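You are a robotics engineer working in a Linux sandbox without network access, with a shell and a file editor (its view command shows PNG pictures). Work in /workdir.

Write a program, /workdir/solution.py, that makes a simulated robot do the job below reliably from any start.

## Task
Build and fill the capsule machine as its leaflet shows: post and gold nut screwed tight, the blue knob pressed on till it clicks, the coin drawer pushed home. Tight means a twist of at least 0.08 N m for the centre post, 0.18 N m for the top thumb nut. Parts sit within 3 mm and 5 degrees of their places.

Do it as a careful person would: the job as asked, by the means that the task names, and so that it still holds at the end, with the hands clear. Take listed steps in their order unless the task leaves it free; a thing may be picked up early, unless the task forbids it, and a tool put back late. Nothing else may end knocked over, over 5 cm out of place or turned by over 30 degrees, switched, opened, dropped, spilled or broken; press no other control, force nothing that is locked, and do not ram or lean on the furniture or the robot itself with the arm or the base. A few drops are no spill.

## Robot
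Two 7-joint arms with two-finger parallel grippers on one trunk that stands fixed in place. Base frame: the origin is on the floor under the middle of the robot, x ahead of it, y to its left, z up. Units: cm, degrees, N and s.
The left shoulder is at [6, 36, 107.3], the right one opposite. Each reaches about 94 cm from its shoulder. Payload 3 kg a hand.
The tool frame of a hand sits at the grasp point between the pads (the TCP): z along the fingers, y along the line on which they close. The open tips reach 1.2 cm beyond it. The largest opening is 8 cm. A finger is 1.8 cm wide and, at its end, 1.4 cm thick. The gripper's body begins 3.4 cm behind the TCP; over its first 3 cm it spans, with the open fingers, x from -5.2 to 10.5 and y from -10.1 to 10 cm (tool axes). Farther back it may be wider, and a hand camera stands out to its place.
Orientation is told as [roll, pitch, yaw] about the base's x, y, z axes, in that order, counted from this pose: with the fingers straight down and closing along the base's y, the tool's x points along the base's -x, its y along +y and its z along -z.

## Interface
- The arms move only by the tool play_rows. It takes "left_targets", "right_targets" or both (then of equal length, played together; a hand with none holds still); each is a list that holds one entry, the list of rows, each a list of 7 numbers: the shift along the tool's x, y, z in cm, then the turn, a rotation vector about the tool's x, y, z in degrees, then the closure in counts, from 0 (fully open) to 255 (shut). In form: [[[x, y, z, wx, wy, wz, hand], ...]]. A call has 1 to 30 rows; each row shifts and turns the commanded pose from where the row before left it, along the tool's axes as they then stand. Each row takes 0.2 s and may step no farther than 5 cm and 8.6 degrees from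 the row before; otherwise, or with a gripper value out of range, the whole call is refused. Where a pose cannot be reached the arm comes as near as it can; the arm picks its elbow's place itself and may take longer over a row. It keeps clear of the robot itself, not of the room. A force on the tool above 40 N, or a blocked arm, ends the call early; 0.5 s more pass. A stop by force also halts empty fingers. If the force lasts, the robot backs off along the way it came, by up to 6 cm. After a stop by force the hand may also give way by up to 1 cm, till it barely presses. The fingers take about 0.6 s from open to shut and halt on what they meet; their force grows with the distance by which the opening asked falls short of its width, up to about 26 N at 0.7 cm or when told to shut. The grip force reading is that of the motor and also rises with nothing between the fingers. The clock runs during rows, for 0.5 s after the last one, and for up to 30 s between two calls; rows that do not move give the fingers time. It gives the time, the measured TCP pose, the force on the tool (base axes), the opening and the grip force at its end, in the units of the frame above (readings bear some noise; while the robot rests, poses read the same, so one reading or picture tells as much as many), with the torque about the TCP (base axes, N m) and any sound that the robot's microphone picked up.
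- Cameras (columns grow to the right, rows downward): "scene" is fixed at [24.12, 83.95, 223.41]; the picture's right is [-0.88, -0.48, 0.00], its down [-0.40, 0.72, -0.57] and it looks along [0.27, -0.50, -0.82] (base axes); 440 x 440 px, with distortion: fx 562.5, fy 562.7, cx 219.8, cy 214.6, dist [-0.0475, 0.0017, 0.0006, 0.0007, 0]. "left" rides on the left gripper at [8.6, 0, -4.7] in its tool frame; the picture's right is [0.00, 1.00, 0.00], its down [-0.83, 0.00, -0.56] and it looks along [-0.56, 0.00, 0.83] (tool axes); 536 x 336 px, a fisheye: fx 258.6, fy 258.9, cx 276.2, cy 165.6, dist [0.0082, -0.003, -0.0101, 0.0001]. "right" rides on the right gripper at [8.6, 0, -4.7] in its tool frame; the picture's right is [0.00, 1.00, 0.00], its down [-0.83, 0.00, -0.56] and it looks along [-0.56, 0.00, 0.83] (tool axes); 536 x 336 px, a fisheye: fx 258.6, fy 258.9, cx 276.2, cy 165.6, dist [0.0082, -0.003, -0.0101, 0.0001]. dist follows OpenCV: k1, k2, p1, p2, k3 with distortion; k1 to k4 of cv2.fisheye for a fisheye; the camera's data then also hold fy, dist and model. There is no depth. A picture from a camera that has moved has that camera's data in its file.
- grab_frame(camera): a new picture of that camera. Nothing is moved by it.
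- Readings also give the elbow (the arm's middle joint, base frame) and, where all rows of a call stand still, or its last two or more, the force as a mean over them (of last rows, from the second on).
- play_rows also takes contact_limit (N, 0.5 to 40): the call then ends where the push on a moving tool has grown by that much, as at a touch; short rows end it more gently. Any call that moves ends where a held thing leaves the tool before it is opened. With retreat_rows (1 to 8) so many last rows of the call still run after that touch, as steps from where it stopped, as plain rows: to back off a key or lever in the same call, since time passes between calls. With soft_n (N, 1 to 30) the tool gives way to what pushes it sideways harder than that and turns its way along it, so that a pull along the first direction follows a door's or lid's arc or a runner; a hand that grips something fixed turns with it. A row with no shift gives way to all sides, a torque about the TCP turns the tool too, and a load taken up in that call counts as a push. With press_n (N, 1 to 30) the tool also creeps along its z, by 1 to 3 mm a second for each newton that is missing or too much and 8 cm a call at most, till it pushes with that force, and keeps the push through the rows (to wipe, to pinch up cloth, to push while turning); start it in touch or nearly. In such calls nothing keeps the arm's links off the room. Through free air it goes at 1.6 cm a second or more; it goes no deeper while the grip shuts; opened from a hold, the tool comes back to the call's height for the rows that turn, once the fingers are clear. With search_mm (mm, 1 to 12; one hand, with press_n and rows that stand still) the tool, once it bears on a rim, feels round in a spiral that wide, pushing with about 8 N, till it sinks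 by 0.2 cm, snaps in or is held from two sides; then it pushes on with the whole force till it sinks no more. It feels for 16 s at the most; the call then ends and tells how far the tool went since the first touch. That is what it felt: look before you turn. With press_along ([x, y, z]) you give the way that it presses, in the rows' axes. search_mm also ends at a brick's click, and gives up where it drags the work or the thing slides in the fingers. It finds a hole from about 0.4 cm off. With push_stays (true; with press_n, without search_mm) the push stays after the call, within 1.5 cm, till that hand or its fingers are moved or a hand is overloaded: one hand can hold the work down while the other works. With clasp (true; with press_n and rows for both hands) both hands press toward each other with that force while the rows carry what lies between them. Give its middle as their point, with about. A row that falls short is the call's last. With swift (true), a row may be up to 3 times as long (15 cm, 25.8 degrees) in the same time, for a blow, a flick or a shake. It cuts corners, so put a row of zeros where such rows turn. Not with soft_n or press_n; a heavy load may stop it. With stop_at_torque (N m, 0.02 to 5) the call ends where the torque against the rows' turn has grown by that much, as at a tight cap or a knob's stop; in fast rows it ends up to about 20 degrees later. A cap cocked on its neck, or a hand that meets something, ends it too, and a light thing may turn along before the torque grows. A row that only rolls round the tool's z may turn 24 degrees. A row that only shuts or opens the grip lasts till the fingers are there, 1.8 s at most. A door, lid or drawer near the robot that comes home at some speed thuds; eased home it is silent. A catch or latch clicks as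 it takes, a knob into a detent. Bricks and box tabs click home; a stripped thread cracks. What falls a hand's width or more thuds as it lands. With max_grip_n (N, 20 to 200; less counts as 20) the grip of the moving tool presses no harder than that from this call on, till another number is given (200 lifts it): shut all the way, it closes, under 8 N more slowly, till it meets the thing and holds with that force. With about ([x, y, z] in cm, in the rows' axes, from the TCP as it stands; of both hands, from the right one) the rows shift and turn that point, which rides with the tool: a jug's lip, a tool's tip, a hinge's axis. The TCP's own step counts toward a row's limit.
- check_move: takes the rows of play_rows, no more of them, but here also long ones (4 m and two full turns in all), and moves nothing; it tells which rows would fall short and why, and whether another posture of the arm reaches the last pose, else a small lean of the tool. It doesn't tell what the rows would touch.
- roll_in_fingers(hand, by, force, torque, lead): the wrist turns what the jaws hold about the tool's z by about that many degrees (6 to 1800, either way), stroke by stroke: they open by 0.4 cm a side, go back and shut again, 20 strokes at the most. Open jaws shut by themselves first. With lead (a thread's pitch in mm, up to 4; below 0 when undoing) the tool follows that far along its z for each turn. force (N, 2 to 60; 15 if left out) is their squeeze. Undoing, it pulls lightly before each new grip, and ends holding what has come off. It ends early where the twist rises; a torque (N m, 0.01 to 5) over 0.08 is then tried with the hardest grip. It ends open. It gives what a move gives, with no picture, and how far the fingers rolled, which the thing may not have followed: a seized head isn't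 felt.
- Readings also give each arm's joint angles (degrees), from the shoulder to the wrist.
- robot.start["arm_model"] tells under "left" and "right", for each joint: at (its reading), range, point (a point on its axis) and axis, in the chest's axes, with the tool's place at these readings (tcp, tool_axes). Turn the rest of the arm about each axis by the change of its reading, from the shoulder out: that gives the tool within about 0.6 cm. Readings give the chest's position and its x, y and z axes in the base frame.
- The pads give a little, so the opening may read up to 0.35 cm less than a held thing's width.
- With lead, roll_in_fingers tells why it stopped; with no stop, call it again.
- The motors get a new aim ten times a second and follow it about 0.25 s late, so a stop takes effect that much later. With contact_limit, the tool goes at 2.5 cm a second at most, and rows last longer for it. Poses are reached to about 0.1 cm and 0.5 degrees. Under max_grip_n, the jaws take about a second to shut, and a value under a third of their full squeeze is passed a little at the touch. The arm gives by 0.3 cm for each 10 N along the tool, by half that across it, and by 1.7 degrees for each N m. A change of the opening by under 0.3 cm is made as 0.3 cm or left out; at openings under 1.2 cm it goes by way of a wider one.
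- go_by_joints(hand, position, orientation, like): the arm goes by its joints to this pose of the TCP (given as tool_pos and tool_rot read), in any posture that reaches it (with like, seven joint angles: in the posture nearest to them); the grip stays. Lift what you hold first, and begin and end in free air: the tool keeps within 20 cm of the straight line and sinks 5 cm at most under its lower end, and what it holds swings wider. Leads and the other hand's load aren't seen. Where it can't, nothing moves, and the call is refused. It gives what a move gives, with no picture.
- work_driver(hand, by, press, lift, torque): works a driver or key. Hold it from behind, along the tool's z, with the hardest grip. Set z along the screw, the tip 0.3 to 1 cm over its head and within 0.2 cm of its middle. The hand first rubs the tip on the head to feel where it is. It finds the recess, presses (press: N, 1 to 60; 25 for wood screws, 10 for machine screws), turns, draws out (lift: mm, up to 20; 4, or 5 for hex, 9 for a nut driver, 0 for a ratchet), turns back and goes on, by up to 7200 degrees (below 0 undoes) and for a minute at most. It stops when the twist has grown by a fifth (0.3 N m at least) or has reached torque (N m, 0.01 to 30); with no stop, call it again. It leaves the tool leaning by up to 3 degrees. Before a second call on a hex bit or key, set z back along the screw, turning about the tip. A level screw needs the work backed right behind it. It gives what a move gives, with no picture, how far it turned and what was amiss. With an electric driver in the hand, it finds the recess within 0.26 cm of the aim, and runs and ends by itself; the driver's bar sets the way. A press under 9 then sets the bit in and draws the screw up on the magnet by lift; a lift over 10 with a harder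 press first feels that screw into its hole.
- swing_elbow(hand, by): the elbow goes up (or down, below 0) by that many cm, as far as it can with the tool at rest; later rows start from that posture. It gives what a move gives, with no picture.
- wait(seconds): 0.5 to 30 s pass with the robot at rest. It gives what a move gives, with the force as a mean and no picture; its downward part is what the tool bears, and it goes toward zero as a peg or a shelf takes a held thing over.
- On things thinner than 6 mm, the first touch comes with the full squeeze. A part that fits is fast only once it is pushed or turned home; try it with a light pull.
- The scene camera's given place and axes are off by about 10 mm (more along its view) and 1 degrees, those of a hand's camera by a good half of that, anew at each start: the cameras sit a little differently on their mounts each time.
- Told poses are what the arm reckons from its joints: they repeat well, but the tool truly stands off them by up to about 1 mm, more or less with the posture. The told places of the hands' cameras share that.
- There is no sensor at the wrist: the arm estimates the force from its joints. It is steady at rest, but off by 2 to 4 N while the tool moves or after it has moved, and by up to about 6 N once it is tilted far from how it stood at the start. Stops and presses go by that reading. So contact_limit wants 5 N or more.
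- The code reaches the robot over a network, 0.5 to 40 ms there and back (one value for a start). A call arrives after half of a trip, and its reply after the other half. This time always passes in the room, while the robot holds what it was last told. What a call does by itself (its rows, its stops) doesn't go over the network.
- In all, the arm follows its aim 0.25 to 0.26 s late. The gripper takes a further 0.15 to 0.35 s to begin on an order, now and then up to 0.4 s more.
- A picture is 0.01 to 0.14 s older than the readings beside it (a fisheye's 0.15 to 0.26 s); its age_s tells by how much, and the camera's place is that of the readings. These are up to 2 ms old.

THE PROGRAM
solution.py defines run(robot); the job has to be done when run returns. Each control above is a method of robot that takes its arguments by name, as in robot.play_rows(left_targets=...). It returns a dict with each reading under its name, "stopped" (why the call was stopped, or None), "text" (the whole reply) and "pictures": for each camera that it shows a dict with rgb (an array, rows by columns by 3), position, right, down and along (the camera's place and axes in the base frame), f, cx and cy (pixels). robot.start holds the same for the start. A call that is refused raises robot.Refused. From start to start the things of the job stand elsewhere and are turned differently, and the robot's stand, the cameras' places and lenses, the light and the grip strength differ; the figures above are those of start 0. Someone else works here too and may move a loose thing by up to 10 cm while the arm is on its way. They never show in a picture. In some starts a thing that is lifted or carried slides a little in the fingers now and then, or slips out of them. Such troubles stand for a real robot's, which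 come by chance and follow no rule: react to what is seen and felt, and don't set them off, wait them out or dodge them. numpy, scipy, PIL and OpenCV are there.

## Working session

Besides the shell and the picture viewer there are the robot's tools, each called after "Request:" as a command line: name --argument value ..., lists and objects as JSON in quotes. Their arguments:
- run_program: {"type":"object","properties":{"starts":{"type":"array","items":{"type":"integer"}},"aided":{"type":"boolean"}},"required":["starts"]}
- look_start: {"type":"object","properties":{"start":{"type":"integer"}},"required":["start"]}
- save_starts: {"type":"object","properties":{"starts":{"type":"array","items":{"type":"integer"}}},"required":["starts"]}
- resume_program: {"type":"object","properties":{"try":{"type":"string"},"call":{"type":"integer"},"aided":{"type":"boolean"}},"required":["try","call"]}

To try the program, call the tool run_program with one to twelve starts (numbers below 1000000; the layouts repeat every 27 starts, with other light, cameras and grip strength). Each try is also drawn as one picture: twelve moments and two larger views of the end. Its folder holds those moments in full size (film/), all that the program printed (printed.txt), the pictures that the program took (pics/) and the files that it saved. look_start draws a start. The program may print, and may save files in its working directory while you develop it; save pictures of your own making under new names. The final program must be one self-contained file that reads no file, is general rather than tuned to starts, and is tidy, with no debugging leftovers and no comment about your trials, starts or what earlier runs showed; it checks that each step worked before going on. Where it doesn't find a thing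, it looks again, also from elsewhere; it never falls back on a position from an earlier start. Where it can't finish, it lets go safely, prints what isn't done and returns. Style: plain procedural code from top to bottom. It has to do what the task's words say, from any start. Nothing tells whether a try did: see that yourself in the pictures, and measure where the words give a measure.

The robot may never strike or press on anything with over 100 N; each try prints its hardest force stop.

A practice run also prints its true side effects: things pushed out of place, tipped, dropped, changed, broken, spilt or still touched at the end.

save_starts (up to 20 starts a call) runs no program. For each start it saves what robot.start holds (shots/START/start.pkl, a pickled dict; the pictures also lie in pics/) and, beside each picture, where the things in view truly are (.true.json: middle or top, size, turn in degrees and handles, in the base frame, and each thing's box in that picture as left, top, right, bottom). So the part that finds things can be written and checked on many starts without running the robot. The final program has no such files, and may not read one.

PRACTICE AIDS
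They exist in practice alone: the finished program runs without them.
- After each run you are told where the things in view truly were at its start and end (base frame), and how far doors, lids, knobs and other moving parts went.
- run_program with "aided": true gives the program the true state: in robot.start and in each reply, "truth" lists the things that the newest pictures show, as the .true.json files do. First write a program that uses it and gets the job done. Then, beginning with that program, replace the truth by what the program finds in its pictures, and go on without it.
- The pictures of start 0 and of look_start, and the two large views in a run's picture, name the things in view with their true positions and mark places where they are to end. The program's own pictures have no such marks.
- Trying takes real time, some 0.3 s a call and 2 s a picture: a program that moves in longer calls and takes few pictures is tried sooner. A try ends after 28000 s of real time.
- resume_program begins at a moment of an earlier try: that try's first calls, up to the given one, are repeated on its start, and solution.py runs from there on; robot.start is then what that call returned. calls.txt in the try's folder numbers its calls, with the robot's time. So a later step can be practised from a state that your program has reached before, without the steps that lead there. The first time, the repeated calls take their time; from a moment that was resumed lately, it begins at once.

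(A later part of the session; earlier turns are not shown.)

Request:
run_program --starts '[24,25,26,61,63,64,65,66,67,68,69,71]'

```text
start 24: the program ran to its end; ended at 996 s after 439 calls; force stops 0; side effects: none; picture: runs/030_start24/film.png
truly, at the start (base frame, cm): capsule machine base middle [74.2, -6.9, 78.8], turned -88.0 degrees; capsule wheel middle [67.7, 10.5, 75.2], turned -87.0 degrees; ring capsule middle [60.6, -12.7, 75.7], turned 104.0 degrees; ring capsule middle [69.0, -21.8, 75.7], turned 160.0 degrees; ring capsule middle [60.3, -18.5, 75.7], turned 141.0 degrees; ring capsule middle [58.1, -24.8, 75.7], turned 162.0 degrees; hopper tube middle [84.5, 22.4, 77.6], turned -83.0 degrees; hopper lid middle [81.1, -22.4, 75.9], turned -81.0 degrees; coin drawer middle [68.2, 23.4, 74.9], turned -72.0 degrees; centre post middle [82.0, 33.6, 78.9], turned -79.0 degrees; top thumb nut middle [86.7, 7.4, 74.9], turned -99.0 degrees; turn knob middle [74.2, 34.8, 74.9], turned -110.0 degrees; tall wire hoop middle [79.0, 42.6, 80.3], turned 0.0 degrees; low wire hoop middle [79.0, 46.1, 78.5], turned 0.0 degrees; tall wire hoop middle [79.0, 50.2, 80.3], turned 0.0 degrees; post holder middle [82.0, 33.6, 75.0], turned -79.0 degrees
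truly, at the end (base frame, cm): capsule machine base middle [74.2, -7.0, 78.8], turned -90.0 degrees; capsule wheel middle [77.4, -7.0, 81.2], turned -90.0 degrees; ring capsule middle [79.8, -9.4, 82.1], turned 105.0 degrees; ring capsule middle [79.8, -4.6, 82.1], turned 160.0 degrees; ring capsule middle [75.0, -4.6, 82.1], turned -172.0 degrees; ring capsule middle [75.0, -9.4, 82.1], turned 162.0 degrees; hopper tube middle [77.4, -7.0, 83.6], turned -114.0 degrees; hopper lid middle [77.4, -7.1, 88.4], turned -66.0 degrees; coin drawer middle [67.0, -10.3, 75.3], turned -90.0 degrees; centre post middle [77.4, -7.0, 87.0], turned 176.0 degrees; top thumb nut middle [77.4, -7.0, 91.3], turned -139.0 degrees; turn knob middle [68.0, -10.3, 78.9], turned -122.0 degrees; tall wire hoop middle [79.0, 42.6, 80.3], turned 0.0 degrees; low wire hoop middle [79.0, 46.1, 78.5], turned 0.0 degrees; tall wire hoop middle [79.0, 50.2, 80.3], turned 0.0 degrees; hoop block middle [79.0, 48.0, 75.0], turned -90.0 degrees
The machine is built and filled.

start 25: the program ran to its end; ended at 959 s after 431 calls; force stops 0; side effects: none; picture: runs/030_start25/film.png
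truly, at the start (base frame, cm): capsule machine base middle [73.1, -5.5, 78.8], turned -84.0 degrees; capsule wheel middle [66.8, 12.5, 75.2], turned -70.0 degrees; ring capsule middle [58.8, -11.8, 75.7], turned 102.0 degrees; ring capsule middle [67.8, -25.4, 75.7], turned -172.0 degrees; ring capsule middle [69.8, -17.7, 75.7], turned 129.0 degrees; ring capsule middle [60.1, -20.4, 75.7], turned 166.0 degrees; hopper tube middle [83.3, 24.2, 77.6], turned -94.0 degrees; hopper lid middle [81.8, -22.0, 75.9], turned -75.0 degrees; coin drawer middle [65.7, 26.5, 74.9], turned -89.0 degrees; centre post middle [84.6, 35.9, 78.9], turned -64.0 degrees; top thumb nut middle [77.2, 13.0, 74.9], turned -60.0 degrees; turn knob middle [77.0, 35.3, 74.9], turned -112.0 degrees; tall wire hoop middle [79.0, 42.6, 80.3], turned 0.0 degrees; low wire hoop middle [79.0, 46.1, 78.5], turned 0.0 degrees; tall wire hoop middle [79.0, 50.2, 80.3], turned 0.0 degrees; hoop block middle [79.0, 48.0, 75.0], turned -90.0 degrees
truly, at the end (base frame, cm): capsule machine base middle [73.0, -5.6, 78.8], turned -87.0 degrees; capsule wheel middle [76.1, -5.4, 81.2], turned -176.0 degrees; ring capsule middle [73.5, -3.2, 82.1], turned -163.0 degrees; ring capsule middle [78.7, -7.6, 82.1], turned -63.0 degrees; ring capsule middle [78.3, -2.8, 82.1], turned 87.0 degrees; ring capsule middle [73.9, -8.0, 82.1], turned -159.0 degrees; hopper tube middle [76.1, -5.4, 83.6], turned -106.0 degrees; hopper lid middle [76.1, -5.4, 88.4], turned -57.0 degrees; coin drawer middle [65.9, -9.3, 75.3], turned -87.0 degrees; centre post middle [76.1, -5.5, 87.0], turned -135.0 degrees; top thumb nut middle [76.1, -5.5, 91.3], turned -169.0 degrees; turn knob middle [66.9, -9.3, 78.9], turned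 -169.0 degrees; tall wire hoop middle [79.0, 42.6, 80.3], turned 0.0 degrees; low wire hoop middle [79.0, 46.1, 78.5], turned 0.0 degrees; tall wire hoop middle [79.0, 50.2, 80.3], turned 0.0 degrees; hoop block middle [79.0, 48.0, 75.0], turned -90.0 degrees
The machine is built and filled.

start 26: the program ran to its end; ended at 1040 s after 538 calls; force stops 0; side effects: none; picture: runs/030_start26/film.png
truly, at the start (base frame, cm): capsule machine base middle [73.2, -7.1, 78.8], turned -91.0 degrees; capsule wheel middle [64.3, 11.2, 75.2], turned -80.0 degrees; ring capsule middle [69.2, -18.2, 75.7], turned 108.0 degrees; ring capsule middle [69.3, -25.3, 75.7], turned 158.0 degrees; ring capsule middle [59.6, -10.2, 75.7], turned 134.0 degrees; ring capsule middle [62.9, -23.8, 75.7], turned -174.0 degrees; hopper tube middle [81.8, 22.5, 77.6], turned -87.0 degrees; hopper lid middle [79.9, -22.0, 75.9], turned -89.0 degrees; coin drawer middle [67.3, 23.7, 74.9], turned -95.0 degrees; centre post middle [81.8, 32.9, 78.9], turned -80.0 degrees; top thumb nut middle [80.7, 7.3, 74.9], turned -95.0 degrees; turn knob middle [69.3, 31.9, 74.9], turned -75.0 degrees; tall wire hoop middle [79.0, 42.6, 80.3], turned 0.0 degrees; low wire hoop middle [79.0, 46.1, 78.5], turned 0.0 degrees; tall wire hoop middle [79.0, 50.2, 80.3], turned 0.0 degrees; post holder middle [81.8, 32.9, 75.0], turned -80.0 degrees
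truly, at the end (base frame, cm): capsule machine base middle [73.2, -7.5, 78.8], turned -95.0 degrees; capsule wheel middle [76.3, -7.7, 81.2], turned -95.0 degrees; ring capsule middle [74.2, -5.1, 82.1], turned -18.0 degrees; ring capsule middle [78.9, -5.5, 82.1], turned 152.0 degrees; ring capsule middle [73.7, -9.9, 82.1], turned 174.0 degrees; ring capsule middle [78.5, -10.3, 82.1], turned 136.0 degrees; hopper tube middle [76.4, -7.7, 83.6], turned -109.0 degrees; hopper lid middle [76.3, -7.7, 88.4], turned -79.0 degrees; coin drawer middle [65.7, -10.1, 75.3], turned -96.0 degrees; centre post middle [76.4, -7.7, 87.0], turned -144.0 degrees; top thumb nut middle [76.4, -7.7, 91.3], turned -141.0 degrees; turn knob middle [66.7, -10.2, 78.9], turned -65.0 degrees; tall wire hoop middle [79.0, 42.6, 80.3], turned 0.0 degrees; low wire hoop middle [79.0, 46.1, 78.5], turned 0.0 degrees; tall wire hoop middle [79.0, 50.2, 80.3], turned 0.0 degrees; hoop block middle [79.0, 48.0, 75.0], turned -90.0 degrees
The machine is built and filled.

start 61: the program ran to its end; ended at 1217 s after 763 calls; force stops 0; side effects: none; picture: runs/030_start61/film.png
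truly, at the start (base frame, cm): capsule machine base middle [73.5, -6.2, 78.8], turned -87.0 degrees; capsule wheel middle [66.2, 12.0, 75.2], turned -52.0 degrees; ring capsule middle [69.2, -16.9, 75.7], turned 122.0 degrees; ring capsule middle [70.0, -26.7, 75.7], turned 160.0 degrees; ring capsule middle [59.4, -7.2, 75.7], turned 99.0 degrees; ring capsule middle [59.6, -27.5, 75.7], turned 175.0 degrees; hopper tube middle [80.0, 22.5, 77.6], turned -90.0 degrees; hopper lid middle [80.0, -23.6, 75.9], turned -84.0 degrees; coin drawer middle [66.5, 25.2, 74.9], turned -113.0 degrees; centre post middle [90.2, 29.7, 78.9], turned -75.0 degrees; top thumb nut middle [84.5, 6.5, 74.9], turned -88.0 degrees; turn knob middle [69.7, 37.4, 74.9], turned -111.0 degrees
truly, at the end (base frame, cm): capsule machine base middle [73.9, -7.0, 78.8], turned -97.0 degrees; capsule wheel middle [77.0, -7.4, 81.2], turned -96.0 degrees; ring capsule middle [79.1, -10.0, 82.1], turned 11.0 degrees; ring capsule middle [79.6, -5.3, 82.1], turned -162.0 degrees; ring capsule middle [74.4, -9.5, 82.1], turned 137.0 degrees; ring capsule middle [74.9, -4.7, 82.1], turned -71.0 degrees; hopper tube middle [77.0, -7.4, 83.6], turned -99.0 degrees; hopper lid middle [77.0, -7.5, 88.4], turned -76.0 degrees; coin drawer middle [66.3, -9.3, 75.3], turned -97.0 degrees; centre post middle [77.0, -7.4, 87.0], turned -112.0 degrees; top thumb nut middle [77.0, -7.4, 91.3], turned -129.0 degrees; turn knob middle [67.3, -9.5, 78.9], turned -102.0 degrees; tall wire hoop middle [79.0, 42.6, 80.3], turned 0.0 degrees; low wire hoop middle [79.0, 46.1, 78.5], turned 0.0 degrees; tall wire hoop middle [79.0, 50.2, 80.3], turned 0.0 degrees; hoop block middle [79.0, 48.0, 75.0], turned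 -90.0 degrees
The machine is built and filled.

start 63: the program ran to its end; ended at 1013 s after 400 calls; force stops 0; side effects: none; picture: runs/030_start63/film.png
truly, at the start (base frame, cm): capsule machine base middle [72.2, -4.7, 78.8], turned -92.0 degrees; capsule wheel middle [69.6, 11.3, 75.2], turned -70.0 degrees; ring capsule middle [75.4, -18.9, 75.7], turned 112.0 degrees; ring capsule middle [70.2, -17.8, 75.7], turned 166.0 degrees; ring capsule middle [61.8, -15.7, 75.7], turned 144.0 degrees; ring capsule middle [68.9, -25.4, 75.7], turned -162.0 degrees; hopper tube middle [84.5, 25.1, 77.6], turned -83.0 degrees; hopper lid middle [88.9, -20.4, 75.9], turned -86.0 degrees; coin drawer middle [65.5, 25.7, 74.9], turned -79.0 degrees; centre post middle [90.5, 36.6, 78.9], turned -98.0 degrees; top thumb nut middle [80.6, 8.1, 74.9], turned -69.0 degrees; turn knob middle [71.0, 34.4, 74.9], turned -101.0 degrees; tall wire hoop middle [79.0, 42.6, 80.3], turned 0.0 degrees; low wire hoop middle [79.0, 46.1, 78.5], turned 0.0 degrees; tall wire hoop middle [79.0, 50.2, 80.3], turned 0.0 degrees; hoop block middle [79.0, 48.0, 75.0], turned -90.0 degrees
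truly, at the end (base frame, cm): capsule machine base middle [71.9, -4.7, 78.8], turned -97.0 degrees; capsule wheel middle [75.0, -5.1, 81.2], turned 173.0 degrees; ring capsule middle [73.0, -2.4, 82.1], turned 149.0 degrees; ring capsule middle [77.7, -3.0, 82.1], turned 174.0 degrees; ring capsule middle [72.4, -7.2, 82.1], turned 107.0 degrees; ring capsule middle [77.1, -7.7, 82.1], turned 116.0 degrees; hopper tube middle [75.0, -5.1, 83.6], turned -92.0 degrees; hopper lid middle [75.0, -5.1, 88.4], turned -78.0 degrees; coin drawer middle [64.3, -7.0, 75.3], turned -97.0 degrees; centre post middle [75.0, -5.1, 87.0], turned -105.0 degrees; top thumb nut middle [75.0, -5.1, 91.3], turned -101.0 degrees; turn knob middle [65.3, -7.2, 78.9], turned -107.0 degrees; tall wire hoop middle [79.0, 42.6, 80.3], turned 0.0 degrees; low wire hoop middle [79.0, 46.1, 78.5], turned 0.0 degrees; tall wire hoop middle [79.0, 50.2, 80.3], turned 0.0 degrees; hoop block middle [79.0, 48.0, 75.0], turned -90.0 degrees
The machine is built and filled.

start 64: the program ran to its end; ended at 925 s after 433 calls; force stops 0; side effects: none; picture: runs/030_start64/film.png
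truly, at the start (base frame, cm): capsule machine base middle [77.6, -6.3, 78.8], turned -82.0 degrees; capsule wheel middle [68.0, 9.3, 75.2], turned -90.0 degrees; ring capsule middle [63.2, -8.3, 75.7], turned 131.0 degrees; ring capsule middle [70.3, -18.8, 75.7], turned -157.0 degrees; ring capsule middle [60.4, -13.7, 75.7], turned 83.0 degrees; ring capsule middle [60.7, -20.6, 75.7], turned -153.0 degrees; hopper tube middle [80.5, 23.9, 77.6], turned -90.0 degrees; hopper lid middle [81.3, -24.0, 75.9], turned -93.0 degrees; coin drawer middle [60.8, 21.1, 74.9], turned -93.0 degrees; centre post middle [83.6, 34.1, 78.9], turned -76.0 degrees; top thumb nut middle [84.0, 11.7, 74.9], turned -74.0 degrees; turn knob middle [70.4, 26.7, 74.9], turned -105.0 degrees; tall wire hoop middle [79.0, 42.6, 80.3], turned 0.0 degrees
truly, at the end (base frame, cm): capsule machine base middle [75.3, -7.9, 78.8], turned -84.0 degrees; capsule wheel middle [78.4, -7.6, 81.2], turned -85.0 degrees; ring capsule middle [81.0, -9.8, 82.1], turned -89.0 degrees; ring capsule middle [80.6, -5.0, 82.1], turned 163.0 degrees; ring capsule middle [76.3, -10.2, 82.1], turned 88.0 degrees; ring capsule middle [75.8, -5.4, 82.1], turned 137.0 degrees; hopper tube middle [78.4, -7.5, 83.6], turned -100.0 degrees; hopper lid middle [78.4, -7.5, 88.4], turned -72.0 degrees; coin drawer middle [68.4, -11.8, 75.3], turned -85.0 degrees; centre post middle [78.4, -7.6, 87.0], turned -114.0 degrees; top thumb nut middle [78.4, -7.6, 91.3], turned -133.0 degrees; turn knob middle [69.4, -11.8, 78.9], turned -9.0 degrees; tall wire hoop middle [79.0, 42.6, 80.3], turned 0.0 degrees; low wire hoop middle [79.0, 46.1, 78.5], turned 0.0 degrees; tall wire hoop middle [79.0, 50.2, 80.3],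 turned 0.0 degrees; hoop block middle [79.0, 48.0, 75.0], turned -90.0 degrees
The machine is built and filled.

start 65: the program ran to its end; ended at 931 s after 442 calls; force stops 0; side effects: none; picture: runs/030_start65/film.png
truly, at the start (base frame, cm): capsule machine base middle [74.7, -5.5, 78.8], turned -85.0 degrees; capsule wheel middle [66.8, 11.7, 75.2], turned -67.0 degrees; ring capsule middle [68.5, -18.9, 75.7], turned 83.0 degrees; ring capsule middle [68.6, -27.4, 75.7], turned -176.0 degrees; ring capsule middle [59.6, -10.2, 75.7], turned 123.0 degrees; ring capsule middle [61.3, -24.1, 75.7], turned 159.0 degrees; hopper tube middle [82.9, 23.8, 77.6], turned -92.0 degrees; hopper lid middle [84.1, -23.5, 75.9], turned -86.0 degrees; coin drawer middle [71.2, 26.0, 74.9], turned -78.0 degrees; centre post middle [85.0, 36.1, 78.9], turned -65.0 degrees; top thumb nut middle [81.5, 12.6, 74.9], turned -75.0 degrees; turn knob middle [62.8, 30.2, 74.9], turned -102.0 degrees; tall wire hoop middle [79.0, 42.6, 80.3], turned 0.0 degrees; low wire hoop middle [79.0, 46.1, 78.5], turned 0.0 degrees; tall wire hoop middle [79.0, 50.2, 80.3], turned 0.0 degrees
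truly, at the end (base frame, cm): capsule machine base middle [74.6, -5.6, 78.8], turned -89.0 degrees; capsule wheel middle [77.8, -5.5, 81.2], turned -178.0 degrees; ring capsule middle [80.2, -7.8, 82.1], turned 135.0 degrees; ring capsule middle [80.1, -3.1, 82.1], turned -176.0 degrees; ring capsule middle [75.5, -8.0, 82.1], turned 170.0 degrees; ring capsule middle [75.4, -3.2, 82.1], turned 92.0 degrees; hopper tube middle [77.7, -5.6, 83.6], turned -121.0 degrees; hopper lid middle [77.7, -5.6, 88.4], turned -72.0 degrees; coin drawer middle [67.4, -9.0, 75.3], turned -89.0 degrees; centre post middle [77.8, -5.5, 87.0], turned -154.0 degrees; top thumb nut middle [77.8, -5.5, 91.3], turned -144.0 degrees; turn knob middle [68.4, -9.0, 78.9], turned -86.0 degrees; tall wire hoop middle [79.0, 42.6, 80.3], turned 0.0 degrees; low wire hoop middle [79.0, 46.1, 78.5], turned 0.0 degrees; tall wire hoop middle [79.0, 50.2, 80.3], turned 0.0 degrees; hoop block middle [79.0, 48.0, 75.0], turned -90.0 degrees
The machine is built and filled.

start 66: the program ran to its end; ended at 1521 s after 731 calls; force stops 0; side effects: none; picture: runs/030_start66/film.png
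truly, at the start (base frame, cm): capsule machine base middle [77.7, -5.6, 78.8], turned -82.0 degrees; capsule wheel middle [68.5, 13.0, 75.2], turned -93.0 degrees; ring capsule middle [69.5, -17.5, 75.7], turned 108.0 degrees; ring capsule middle [70.0, -23.4, 75.7], turned 163.0 degrees; ring capsule middle [63.1, -19.7, 75.7], turned 88.0 degrees; ring capsule middle [62.4, -14.0, 75.7], turned 169.0 degrees; hopper tube middle [84.3, 19.1, 77.6], turned -88.0 degrees; hopper lid middle [79.8, -22.8, 75.9], turned -86.0 degrees; coin drawer middle [66.8, 25.6, 74.9], turned -99.0 degrees; centre post middle [81.5, 32.3, 78.9], turned -88.0 degrees; top thumb nut middle [88.9, 6.9, 74.9], turned -95.0 degrees; turn knob middle [68.8, 35.0, 74.9], turned -78.0 degrees; tall wire hoop middle [79.0, 42.6, 80.3], turned 0.0 degrees; post holder middle [81.5, 32.3, 75.0], turned -88.0 degrees; low wire hoop middle [79.0, 46.1, 78.5], turned 0.0 degrees; tall wire hoop middle [79.0, 50.2, 80.3], turned 0.0 degrees
truly, at the end (base frame, cm): capsule machine base middle [68.9, -4.2, 78.8], turned -86.0 degrees; capsule wheel middle [72.1, -4.0, 81.2], turned -88.0 degrees; ring capsule middle [74.6, -6.4, 82.1], turned 144.0 degrees; ring capsule middle [69.6, -1.7, 82.1], turned 123.0 degrees; ring capsule middle [74.4, -1.6, 82.1], turned 108.0 degrees; ring capsule middle [69.8, -6.5, 82.1], turned 141.0 degrees; hopper tube middle [72.1, -4.0, 83.6], turned -91.0 degrees; hopper lid middle [72.0, -4.0, 88.4], turned -73.0 degrees; coin drawer middle [61.9, -8.0, 75.3], turned -86.0 degrees; centre post middle [72.1, -4.0, 87.0], turned -131.0 degrees; top thumb nut middle [72.1, -4.0, 91.3], turned -168.0 degrees; turn knob middle [62.9, -7.9, 78.9], turned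 -58.0 degrees; tall wire hoop middle [79.0, 42.6, 80.3], turned 0.0 degrees; low wire hoop middle [79.0, 46.1, 78.5], turned 0.0 degrees; tall wire hoop middle [79.0, 50.2, 80.3], turned 0.0 degrees; hoop block middle [79.0, 48.0, 75.0], turned -90.0 degrees
The machine is built and filled.

start 67: the program ran to its end; ended at 1114 s after 589 calls; force stops 0; side effects: none; picture: runs/030_start67/film.png
truly, at the start (base frame, cm): capsule machine base middle [77.9, -4.7, 78.8], turned -93.0 degrees; capsule wheel middle [64.8, 13.7, 75.2], turned -86.0 degrees; ring capsule middle [71.2, -17.7, 75.7], turned 86.0 degrees; ring capsule middle [68.8, -22.3, 75.7], turned -178.0 degrees; ring capsule middle [65.4, -16.6, 75.7], turned 102.0 degrees; ring capsule middle [61.3, -22.4, 75.7], turned 161.0 degrees; hopper tube middle [79.4, 24.6, 77.6], turned -95.0 degrees; hopper lid middle [85.1, -21.8, 75.9], turned -102.0 degrees; coin drawer middle [65.8, 25.4, 74.9], turned -96.0 degrees; centre post middle [91.1, 28.2, 78.9], turned -108.0 degrees; top thumb nut middle [80.8, 9.4, 74.9], turned -120.0 degrees; turn knob middle [63.5, 33.5, 74.9], turned -119.0 degrees; tall wire hoop middle [79.0, 42.6, 80.3], turned 0.0 degrees; low wire hoop middle [79.0, 46.1, 78.5], turned 0.0 degrees; tall wire hoop middle [79.0, 50.2, 80.3], turned 0.0 degrees; hoop block middle [79.0, 48.0, 75.0], turned -90.0 degrees
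truly, at the end (base frame, cm): capsule machine base middle [74.6, -5.9, 78.8], turned -99.0 degrees; capsule wheel middle [77.8, -6.4, 81.2], turned 171.0 degrees; ring capsule middle [80.5, -4.4, 82.1], turned 78.0 degrees; ring capsule middle [75.8, -3.7, 82.1], turned -142.0 degrees; ring capsule middle [79.8, -9.1, 82.1], turned 48.0 degrees; ring capsule middle [75.0, -8.3, 82.1], turned -178.0 degrees; hopper tube middle [77.7, -6.4, 83.6], turned -120.0 degrees; hopper lid middle [77.8, -6.4, 88.4], turned -96.0 degrees; coin drawer middle [67.0, -8.0, 75.3], turned -99.0 degrees; centre post middle [77.8, -6.4, 87.0], turned -132.0 degrees; top thumb nut middle [77.8, -6.4, 91.3], turned -85.0 degrees; turn knob middle [68.0, -8.2, 78.9], turned -113.0 degrees; tall wire hoop middle [79.0, 42.6, 80.3], turned 0.0 degrees; low wire hoop middle [79.0, 46.1, 78.5], turned 0.0 degrees; tall wire hoop middle [79.0, 50.2, 80.3], turned 0.0 degrees; hoop block middle [79.0, 48.0, 75.0], turned -90.0 degrees
The machine is built and filled.

start 68: the program ran to its end; ended at 1064 s after 462 calls; force stops 0; side effects: none; picture: runs/030_start68/film.png
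truly, at the start (base frame, cm): capsule machine base middle [71.0, -5.2, 78.8], turned -97.0 degrees; capsule wheel middle [64.8, 11.4, 75.2], turned -84.0 degrees; ring capsule middle [68.2, -17.5, 75.7], turned 113.0 degrees; ring capsule middle [68.5, -26.5, 75.7], turned -167.0 degrees; ring capsule middle [61.9, -17.0, 75.7], turned 134.0 degrees; ring capsule middle [61.6, -28.5, 75.7], turned 178.0 degrees; hopper tube middle [79.4, 22.9, 77.6], turned -87.0 degrees; hopper lid middle [79.9, -23.6, 75.9], turned -88.0 degrees; coin drawer middle [63.7, 23.7, 74.9], turned -44.0 degrees; centre post middle [88.6, 35.1, 78.9], turned -62.0 degrees; top thumb nut middle [82.3, 12.5, 74.9], turned -90.0 degrees; turn knob middle [77.6, 36.4, 74.9], turned -100.0 degrees; tall wire hoop middle [79.0, 42.6, 80.3], turned 0.0 degrees; low wire hoop middle [79.0, 46.1, 78.5], turned 0.0 degrees; tall wire hoop middle [79.0, 50.2, 80.3], turned 0.0 degrees; hoop block middle [79.0, 48.0, 75.0], turned -90.0 degrees
truly, at the end (base frame, cm): capsule machine base middle [71.2, -5.3, 78.8], turned -98.0 degrees; capsule wheel middle [74.3, -5.7, 81.2], turned 173.0 degrees; ring capsule middle [77.0, -3.6, 82.1], turned 121.0 degrees; ring capsule middle [72.3, -3.0, 82.1], turned 141.0 degrees; ring capsule middle [76.4, -8.4, 82.1], turned 67.0 degrees; ring capsule middle [71.7, -7.7, 82.1], turned 171.0 degrees; hopper tube middle [74.3, -5.7, 83.6], turned -81.0 degrees; hopper lid middle [74.4, -5.8, 88.4], turned -66.0 degrees; coin drawer middle [63.6, -7.5, 75.3], turned -98.0 degrees; centre post middle [74.3, -5.7, 87.0], turned -99.0 degrees; top thumb nut middle [74.3, -5.7, 91.3], turned -155.0 degrees; turn knob middle [64.6, -7.7, 78.9], turned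 -97.0 degrees; tall wire hoop middle [79.0, 42.6, 80.3], turned 0.0 degrees; low wire hoop middle [79.0, 46.1, 78.5], turned 0.0 degrees; tall wire hoop middle [79.0, 50.2, 80.3], turned 0.0 degrees; hoop block middle [79.0, 48.0, 75.0], turned -90.0 degrees
The machine is built and filled.

start 69: the program ran to its end; ended at 1103 s after 497 calls; force stops 0; side effects: none; picture: runs/030_start69/film.png
truly, at the start (base frame, cm): capsule machine base middle [71.3, -6.8, 78.8], turned -92.0 degrees; capsule wheel middle [66.0, 12.3, 75.2], turned -89.0 degrees; ring capsule middle [69.1, -18.5, 75.7], turned 116.0 degrees; ring capsule middle [70.0, -28.6, 75.7], turned 170.0 degrees; ring capsule middle [62.3, -17.7, 75.7], turned 119.0 degrees; ring capsule middle [61.7, -25.8, 75.7], turned 157.0 degrees; hopper tube middle [78.8, 23.1, 77.6], turned -86.0 degrees; hopper lid middle [79.5, -23.3, 75.9], turned -92.0 degrees; coin drawer middle [64.1, 24.9, 74.9], turned -83.0 degrees; centre post middle [90.4, 27.4, 78.9], turned -74.0 degrees; top thumb nut middle [81.8, 8.9, 74.9], turned -82.0 degrees; turn knob middle [59.9, 31.5, 74.9], turned -57.0 degrees; tall wire hoop middle [79.0, 42.6, 80.3], turned 0.0 degrees; low wire hoop middle [79.0, 46.1, 78.5], turned 0.0 degrees; tall wire hoop middle [79.0, 50.2, 80.3], turned 0.0 degrees; hoop block middle [79.0, 48.0, 75.0], turned -90.0 degrees
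truly, at the end (base frame, cm): capsule machine base middle [71.2, -7.4, 78.8], turned -96.0 degrees; capsule wheel middle [74.3, -7.7, 81.2], turned 175.0 degrees; ring capsule middle [72.1, -5.2, 82.1], turned -23.0 degrees; ring capsule middle [76.9, -5.6, 82.1], turned -150.0 degrees; ring capsule middle [71.7, -9.9, 82.1], turned 100.0 degrees; ring capsule middle [76.5, -10.3, 82.1], turned -178.0 degrees; hopper tube middle [74.4, -7.7, 83.6], turned -92.0 degrees; hopper lid middle [74.4, -7.7, 88.4], turned -83.0 degrees; coin drawer middle [63.6, -9.9, 75.3], turned -96.0 degrees; centre post middle [74.3, -7.7, 87.0], turned -95.0 degrees; top thumb nut middle [74.3, -7.7, 91.3], turned -142.0 degrees; turn knob middle [64.6, -10.0, 78.9], turned 27.0 degrees; tall wire hoop middle [79.0, 42.6, 80.3], turned 0.0 degrees; low wire hoop middle [79.0, 46.1, 78.5], turned 0.0 degrees; tall wire hoop middle [79.0, 50.2, 80.3], turned 0.0 degrees; hoop block middle [79.0, 48.0, 75.0], turned -90.0 degrees
The machine is built and filled.

start 71: the program ran to its end; ended at 975 s after 438 calls; force stops 0; side effects: none; picture: runs/030_start71/film.png
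truly, at the start (base frame, cm): capsule machine base middle [77.3, -6.9, 78.8], turned -86.0 degrees; capsule wheel middle [64.9, 13.1, 75.2], turned -84.0 degrees; ring capsule middle [70.6, -18.6, 75.7], turned 103.0 degrees; ring capsule middle [71.9, -24.4, 75.7], turned 151.0 degrees; ring capsule middle [60.3, -14.6, 75.7], turned 125.0 degrees; ring capsule middle [58.6, -26.8, 75.7], turned 148.0 degrees; hopper tube middle [79.7, 23.5, 77.6], turned -91.0 degrees; hopper lid middle [82.8, -23.0, 75.9], turned -85.0 degrees; coin drawer middle [66.9, 23.6, 74.9], turned -76.0 degrees; centre post middle [91.9, 22.8, 78.9], turned -82.0 degrees; top thumb nut middle [76.3, 6.7, 74.9], turned -103.0 degrees; turn knob middle [72.8, 33.7, 74.9], turned -76.0 degrees; tall wire hoop middle [79.0, 42.6, 80.3], turned 0.0 degrees; low wire hoop middle [79.0, 46.1, 78.5], turned 0.0 degrees; tall wire hoop middle [79.0, 50.2, 80.3], turned 0.0 degrees
truly, at the end (base frame, cm): capsule machine base middle [74.3, -6.0, 78.8], turned -89.0 degrees; capsule wheel middle [77.5, -5.9, 81.2], turned -179.0 degrees; ring capsule middle [79.9, -8.2, 82.1], turned 15.0 degrees; ring capsule middle [79.8, -3.5, 82.1], turned 168.0 degrees; ring capsule middle [75.0, -3.6, 82.1], turned 91.0 degrees; ring capsule middle [75.2, -8.3, 82.1], turned 180.0 degrees; hopper tube middle [77.5, -5.9, 83.6], turned -121.0 degrees; hopper lid middle [77.5, -5.9, 88.4], turned -69.0 degrees; coin drawer middle [67.1, -9.4, 75.3], turned -89.0 degrees; centre post middle [77.5, -5.9, 87.0], turned -95.0 degrees; top thumb nut middle [77.5, -5.9, 91.3], turned -137.0 degrees; turn knob middle [68.1, -9.4, 78.9], turned -89.0 degrees; tall wire hoop middle [79.0, 42.6, 80.3], turned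 0.0 degrees; low wire hoop middle [79.0, 46.1, 78.5], turned 0.0 degrees; tall wire hoop middle [79.0, 50.2, 80.3], turned 0.0 degrees; hoop block middle [79.0, 48.0, 75.0], turned -90.0 degrees
The machine is built and filled.
```

```bash
cd /workdir; ls runs/030_start24; head -c 1500 runs/030_start24/calls.txt; echo; grep -n "roll_in" runs/030_start24/calls.txt | cut -c1-400; ls runs/030_start24/film
```

```text
calls.txt
film
film.png
pics
printed.txt
solution.py
1 2.6 s play_rows
2 5.5 s play_rows
3 6.5 s wait
4 6.5 s grab_frame
5 9.9 s play_rows
6 10.9 s wait
7 10.9 s grab_frame
8 14.3 s play_rows
9 15.3 s wait
10 15.3 s grab_frame
11 18.6 s play_rows
12 19.7 s wait
13 19.7 s grab_frame
14 23.2 s play_rows
15 24.3 s wait
16 24.3 s grab_frame
17 27.5 s play_rows
18 28.5 s wait
19 28.5 s grab_frame
20 30.9 s play_rows
21 31.9 s wait
22 31.9 s grab_frame
23 38.6 s play_rows
24 42.5 s play_rows
25 43.5 s wait
26 43.5 s grab_frame
27 46.8 s play_rows
28 47.9 s wait
29 47.9 s grab_frame
30 51.2 s play_rows
31 52.3 s wait
32 52.3 s grab_frame
33 55.6 s play_rows
34 56.6 s wait
35 56.7 s grab_frame
36 60.2 s play_rows
37 61.2 s wait
38 61.3 s grab_frame
39 64.8 s play_rows
40 65.8 s wait
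41 65.9 s grab_frame
42 68.2 s play_rows
43 69.2 s wait
44 69.3 s grab_frame
45 71.6 s play_rows
46 72.6 s wait
47 72.7 s grab_frame
48 91.5 s play_rows
49 91.5 s check_move
50 92.7 s play_rows
51 97.5 s play_rows
52 98.5 s wait
53 98.5 s grab_frame
54 99.6 s play_rows
55 101.9 s play_rows
56 103.0 s play_rows
57 104.1 s wait
58 104.1 s grab_frame
59 104.2 s check_move
60 107.6 s play_rows
61 108.6 s wait
62 108.6 s grab_frame
63 109.7 s play_rows
64 113.2 s play_rows
65 114.2 s wait
66 114.3 s grab_frame
67 115.4 s play_rows
68 116.5 s play_rows
69 117.6 s wait
70 117.6 s grab_frame
71 126.6 s check_move
72 127.5 s play_rows
73 131.5 s play_rows
74 132.6 s wait
75 132.6 s grab_frame
76 133.6 s play_rows
77 136.2 s play_rows
78 137.8 s play_rows
79 138.8 s 
222:222 385.7 s roll_in_fingers
223:223 450.0 s roll_in_fingers
224:224 510.0 s roll_in_fingers
225:225 528.5 s roll_in_fingers
370:370 796.8 s roll_in_fingers
371:371 863.8 s roll_in_fingers
372:372 903.0 s roll_in_fingers
00_0s.png
01_24s.png
02_52s.png
03_97s.png
04_127s.png
05_166s.png
06_209s.png
07_261s.png
08_386s.png
09_602s.png
10_797s.png
11_996s.png
```

View /workdir/runs/030_start66/film.png

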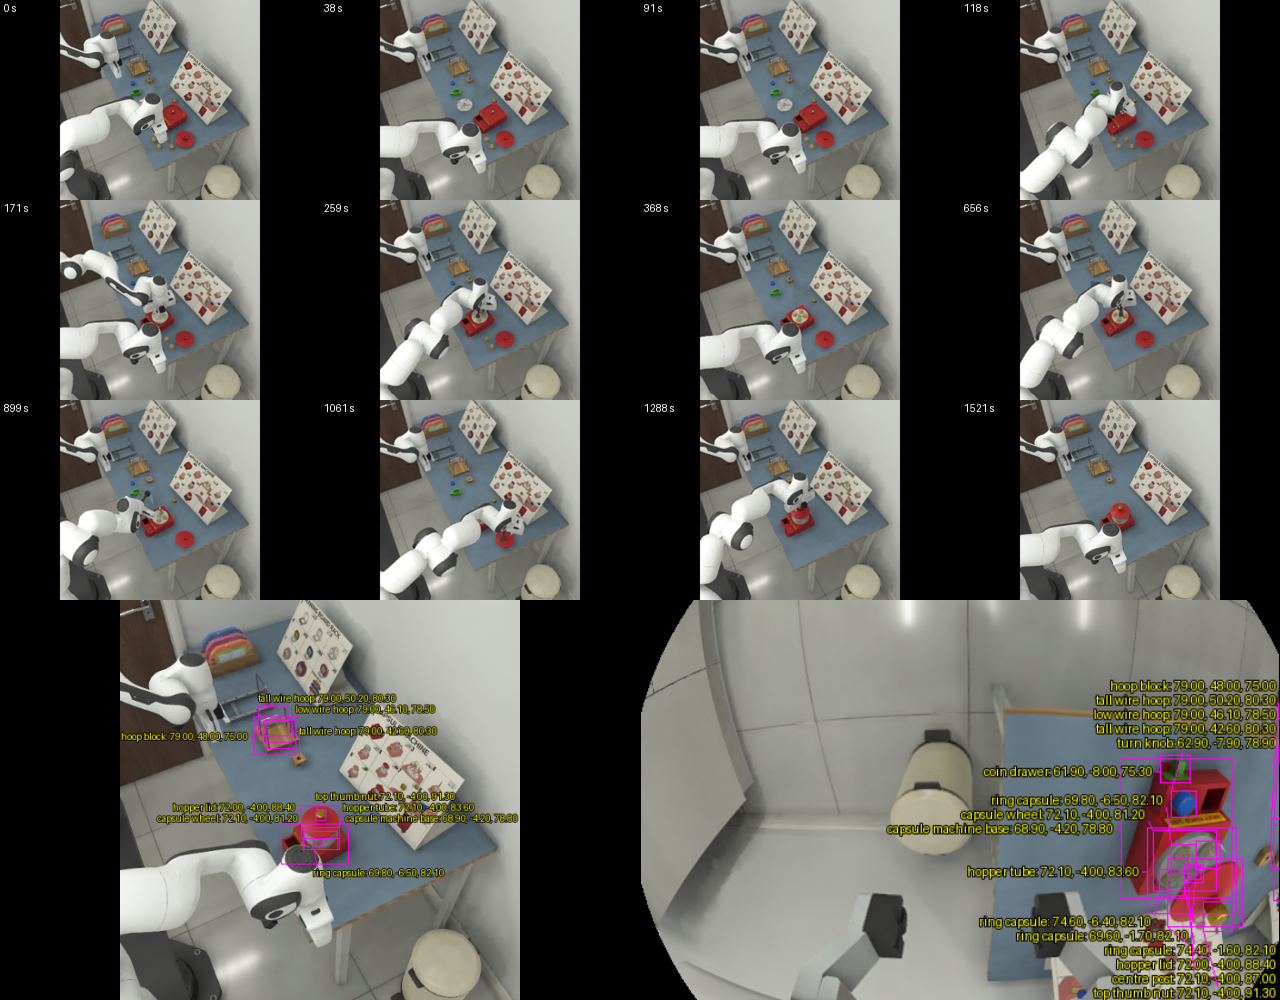

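```bash
cd /workdir; ls runs/030_start66/pics | head -8; cat runs/030_start66/pics/$(ls runs/030_start66/pics | grep json | sed -n 12p); for s in 24 25 26 61 63 64 65 66 67 68 69 71; do echo $s $(ls runs/030_start$s/pics/*.png | wc -l) $(grep roll_in runs/030_start$s/calls.txt | awk '{printf "%s@%d ",$1,$2}'); done
```

```text
000_left.json
000_left.png
000_right.json
000_right.png
000_scene.json
000_scene.png
005_right.json
005_right.png
{"position": [63.7, -11.37, 97.89], "right": [-0.7114, 0.7028, -0.0051], "down": [0.5782, 0.5894, 0.5641], "along": [0.3995, 0.3984, -0.8257], "f": 258.6, "cx": 276.2, "cy": 165.6, "fy": 258.9, "dist": [0.0082, -0.003, -0.0101, 0.0001], "model": "fisheye", "age_s": 0.19}24 93 222@385 223@450 224@510 225@528 370@796 371@863 372@903
25 93 226@419 227@495 228@509 369@767 370@833 371@871
26 123 205@381 206@444 207@487 479@849 480@917 481@956
61 169 218@372 219@441 220@498 695@1022 696@1087 697@1125
63 87 217@395 218@457 219@523 220@572 336@814 337@880 338@918
64 95 228@397 229@467 230@484 368@735 369@801 370@840
65 94 233@401 234@463 235@479 376@737 377@802 378@841
66 158 263@469 264@533 265@605 266@656 643@1287 644@1355 645@1393
67 128 233@422 234@485 235@521 525@919 526@987 527@1027
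68 99 215@389 216@451 217@518 218@553 360@807 361@874 362@915
69 107 231@433 232@507 233@574 234@595 431@909 432@976 433@1014
71 95 252@440 253@501 254@543 374@779 375@847 376@886
```

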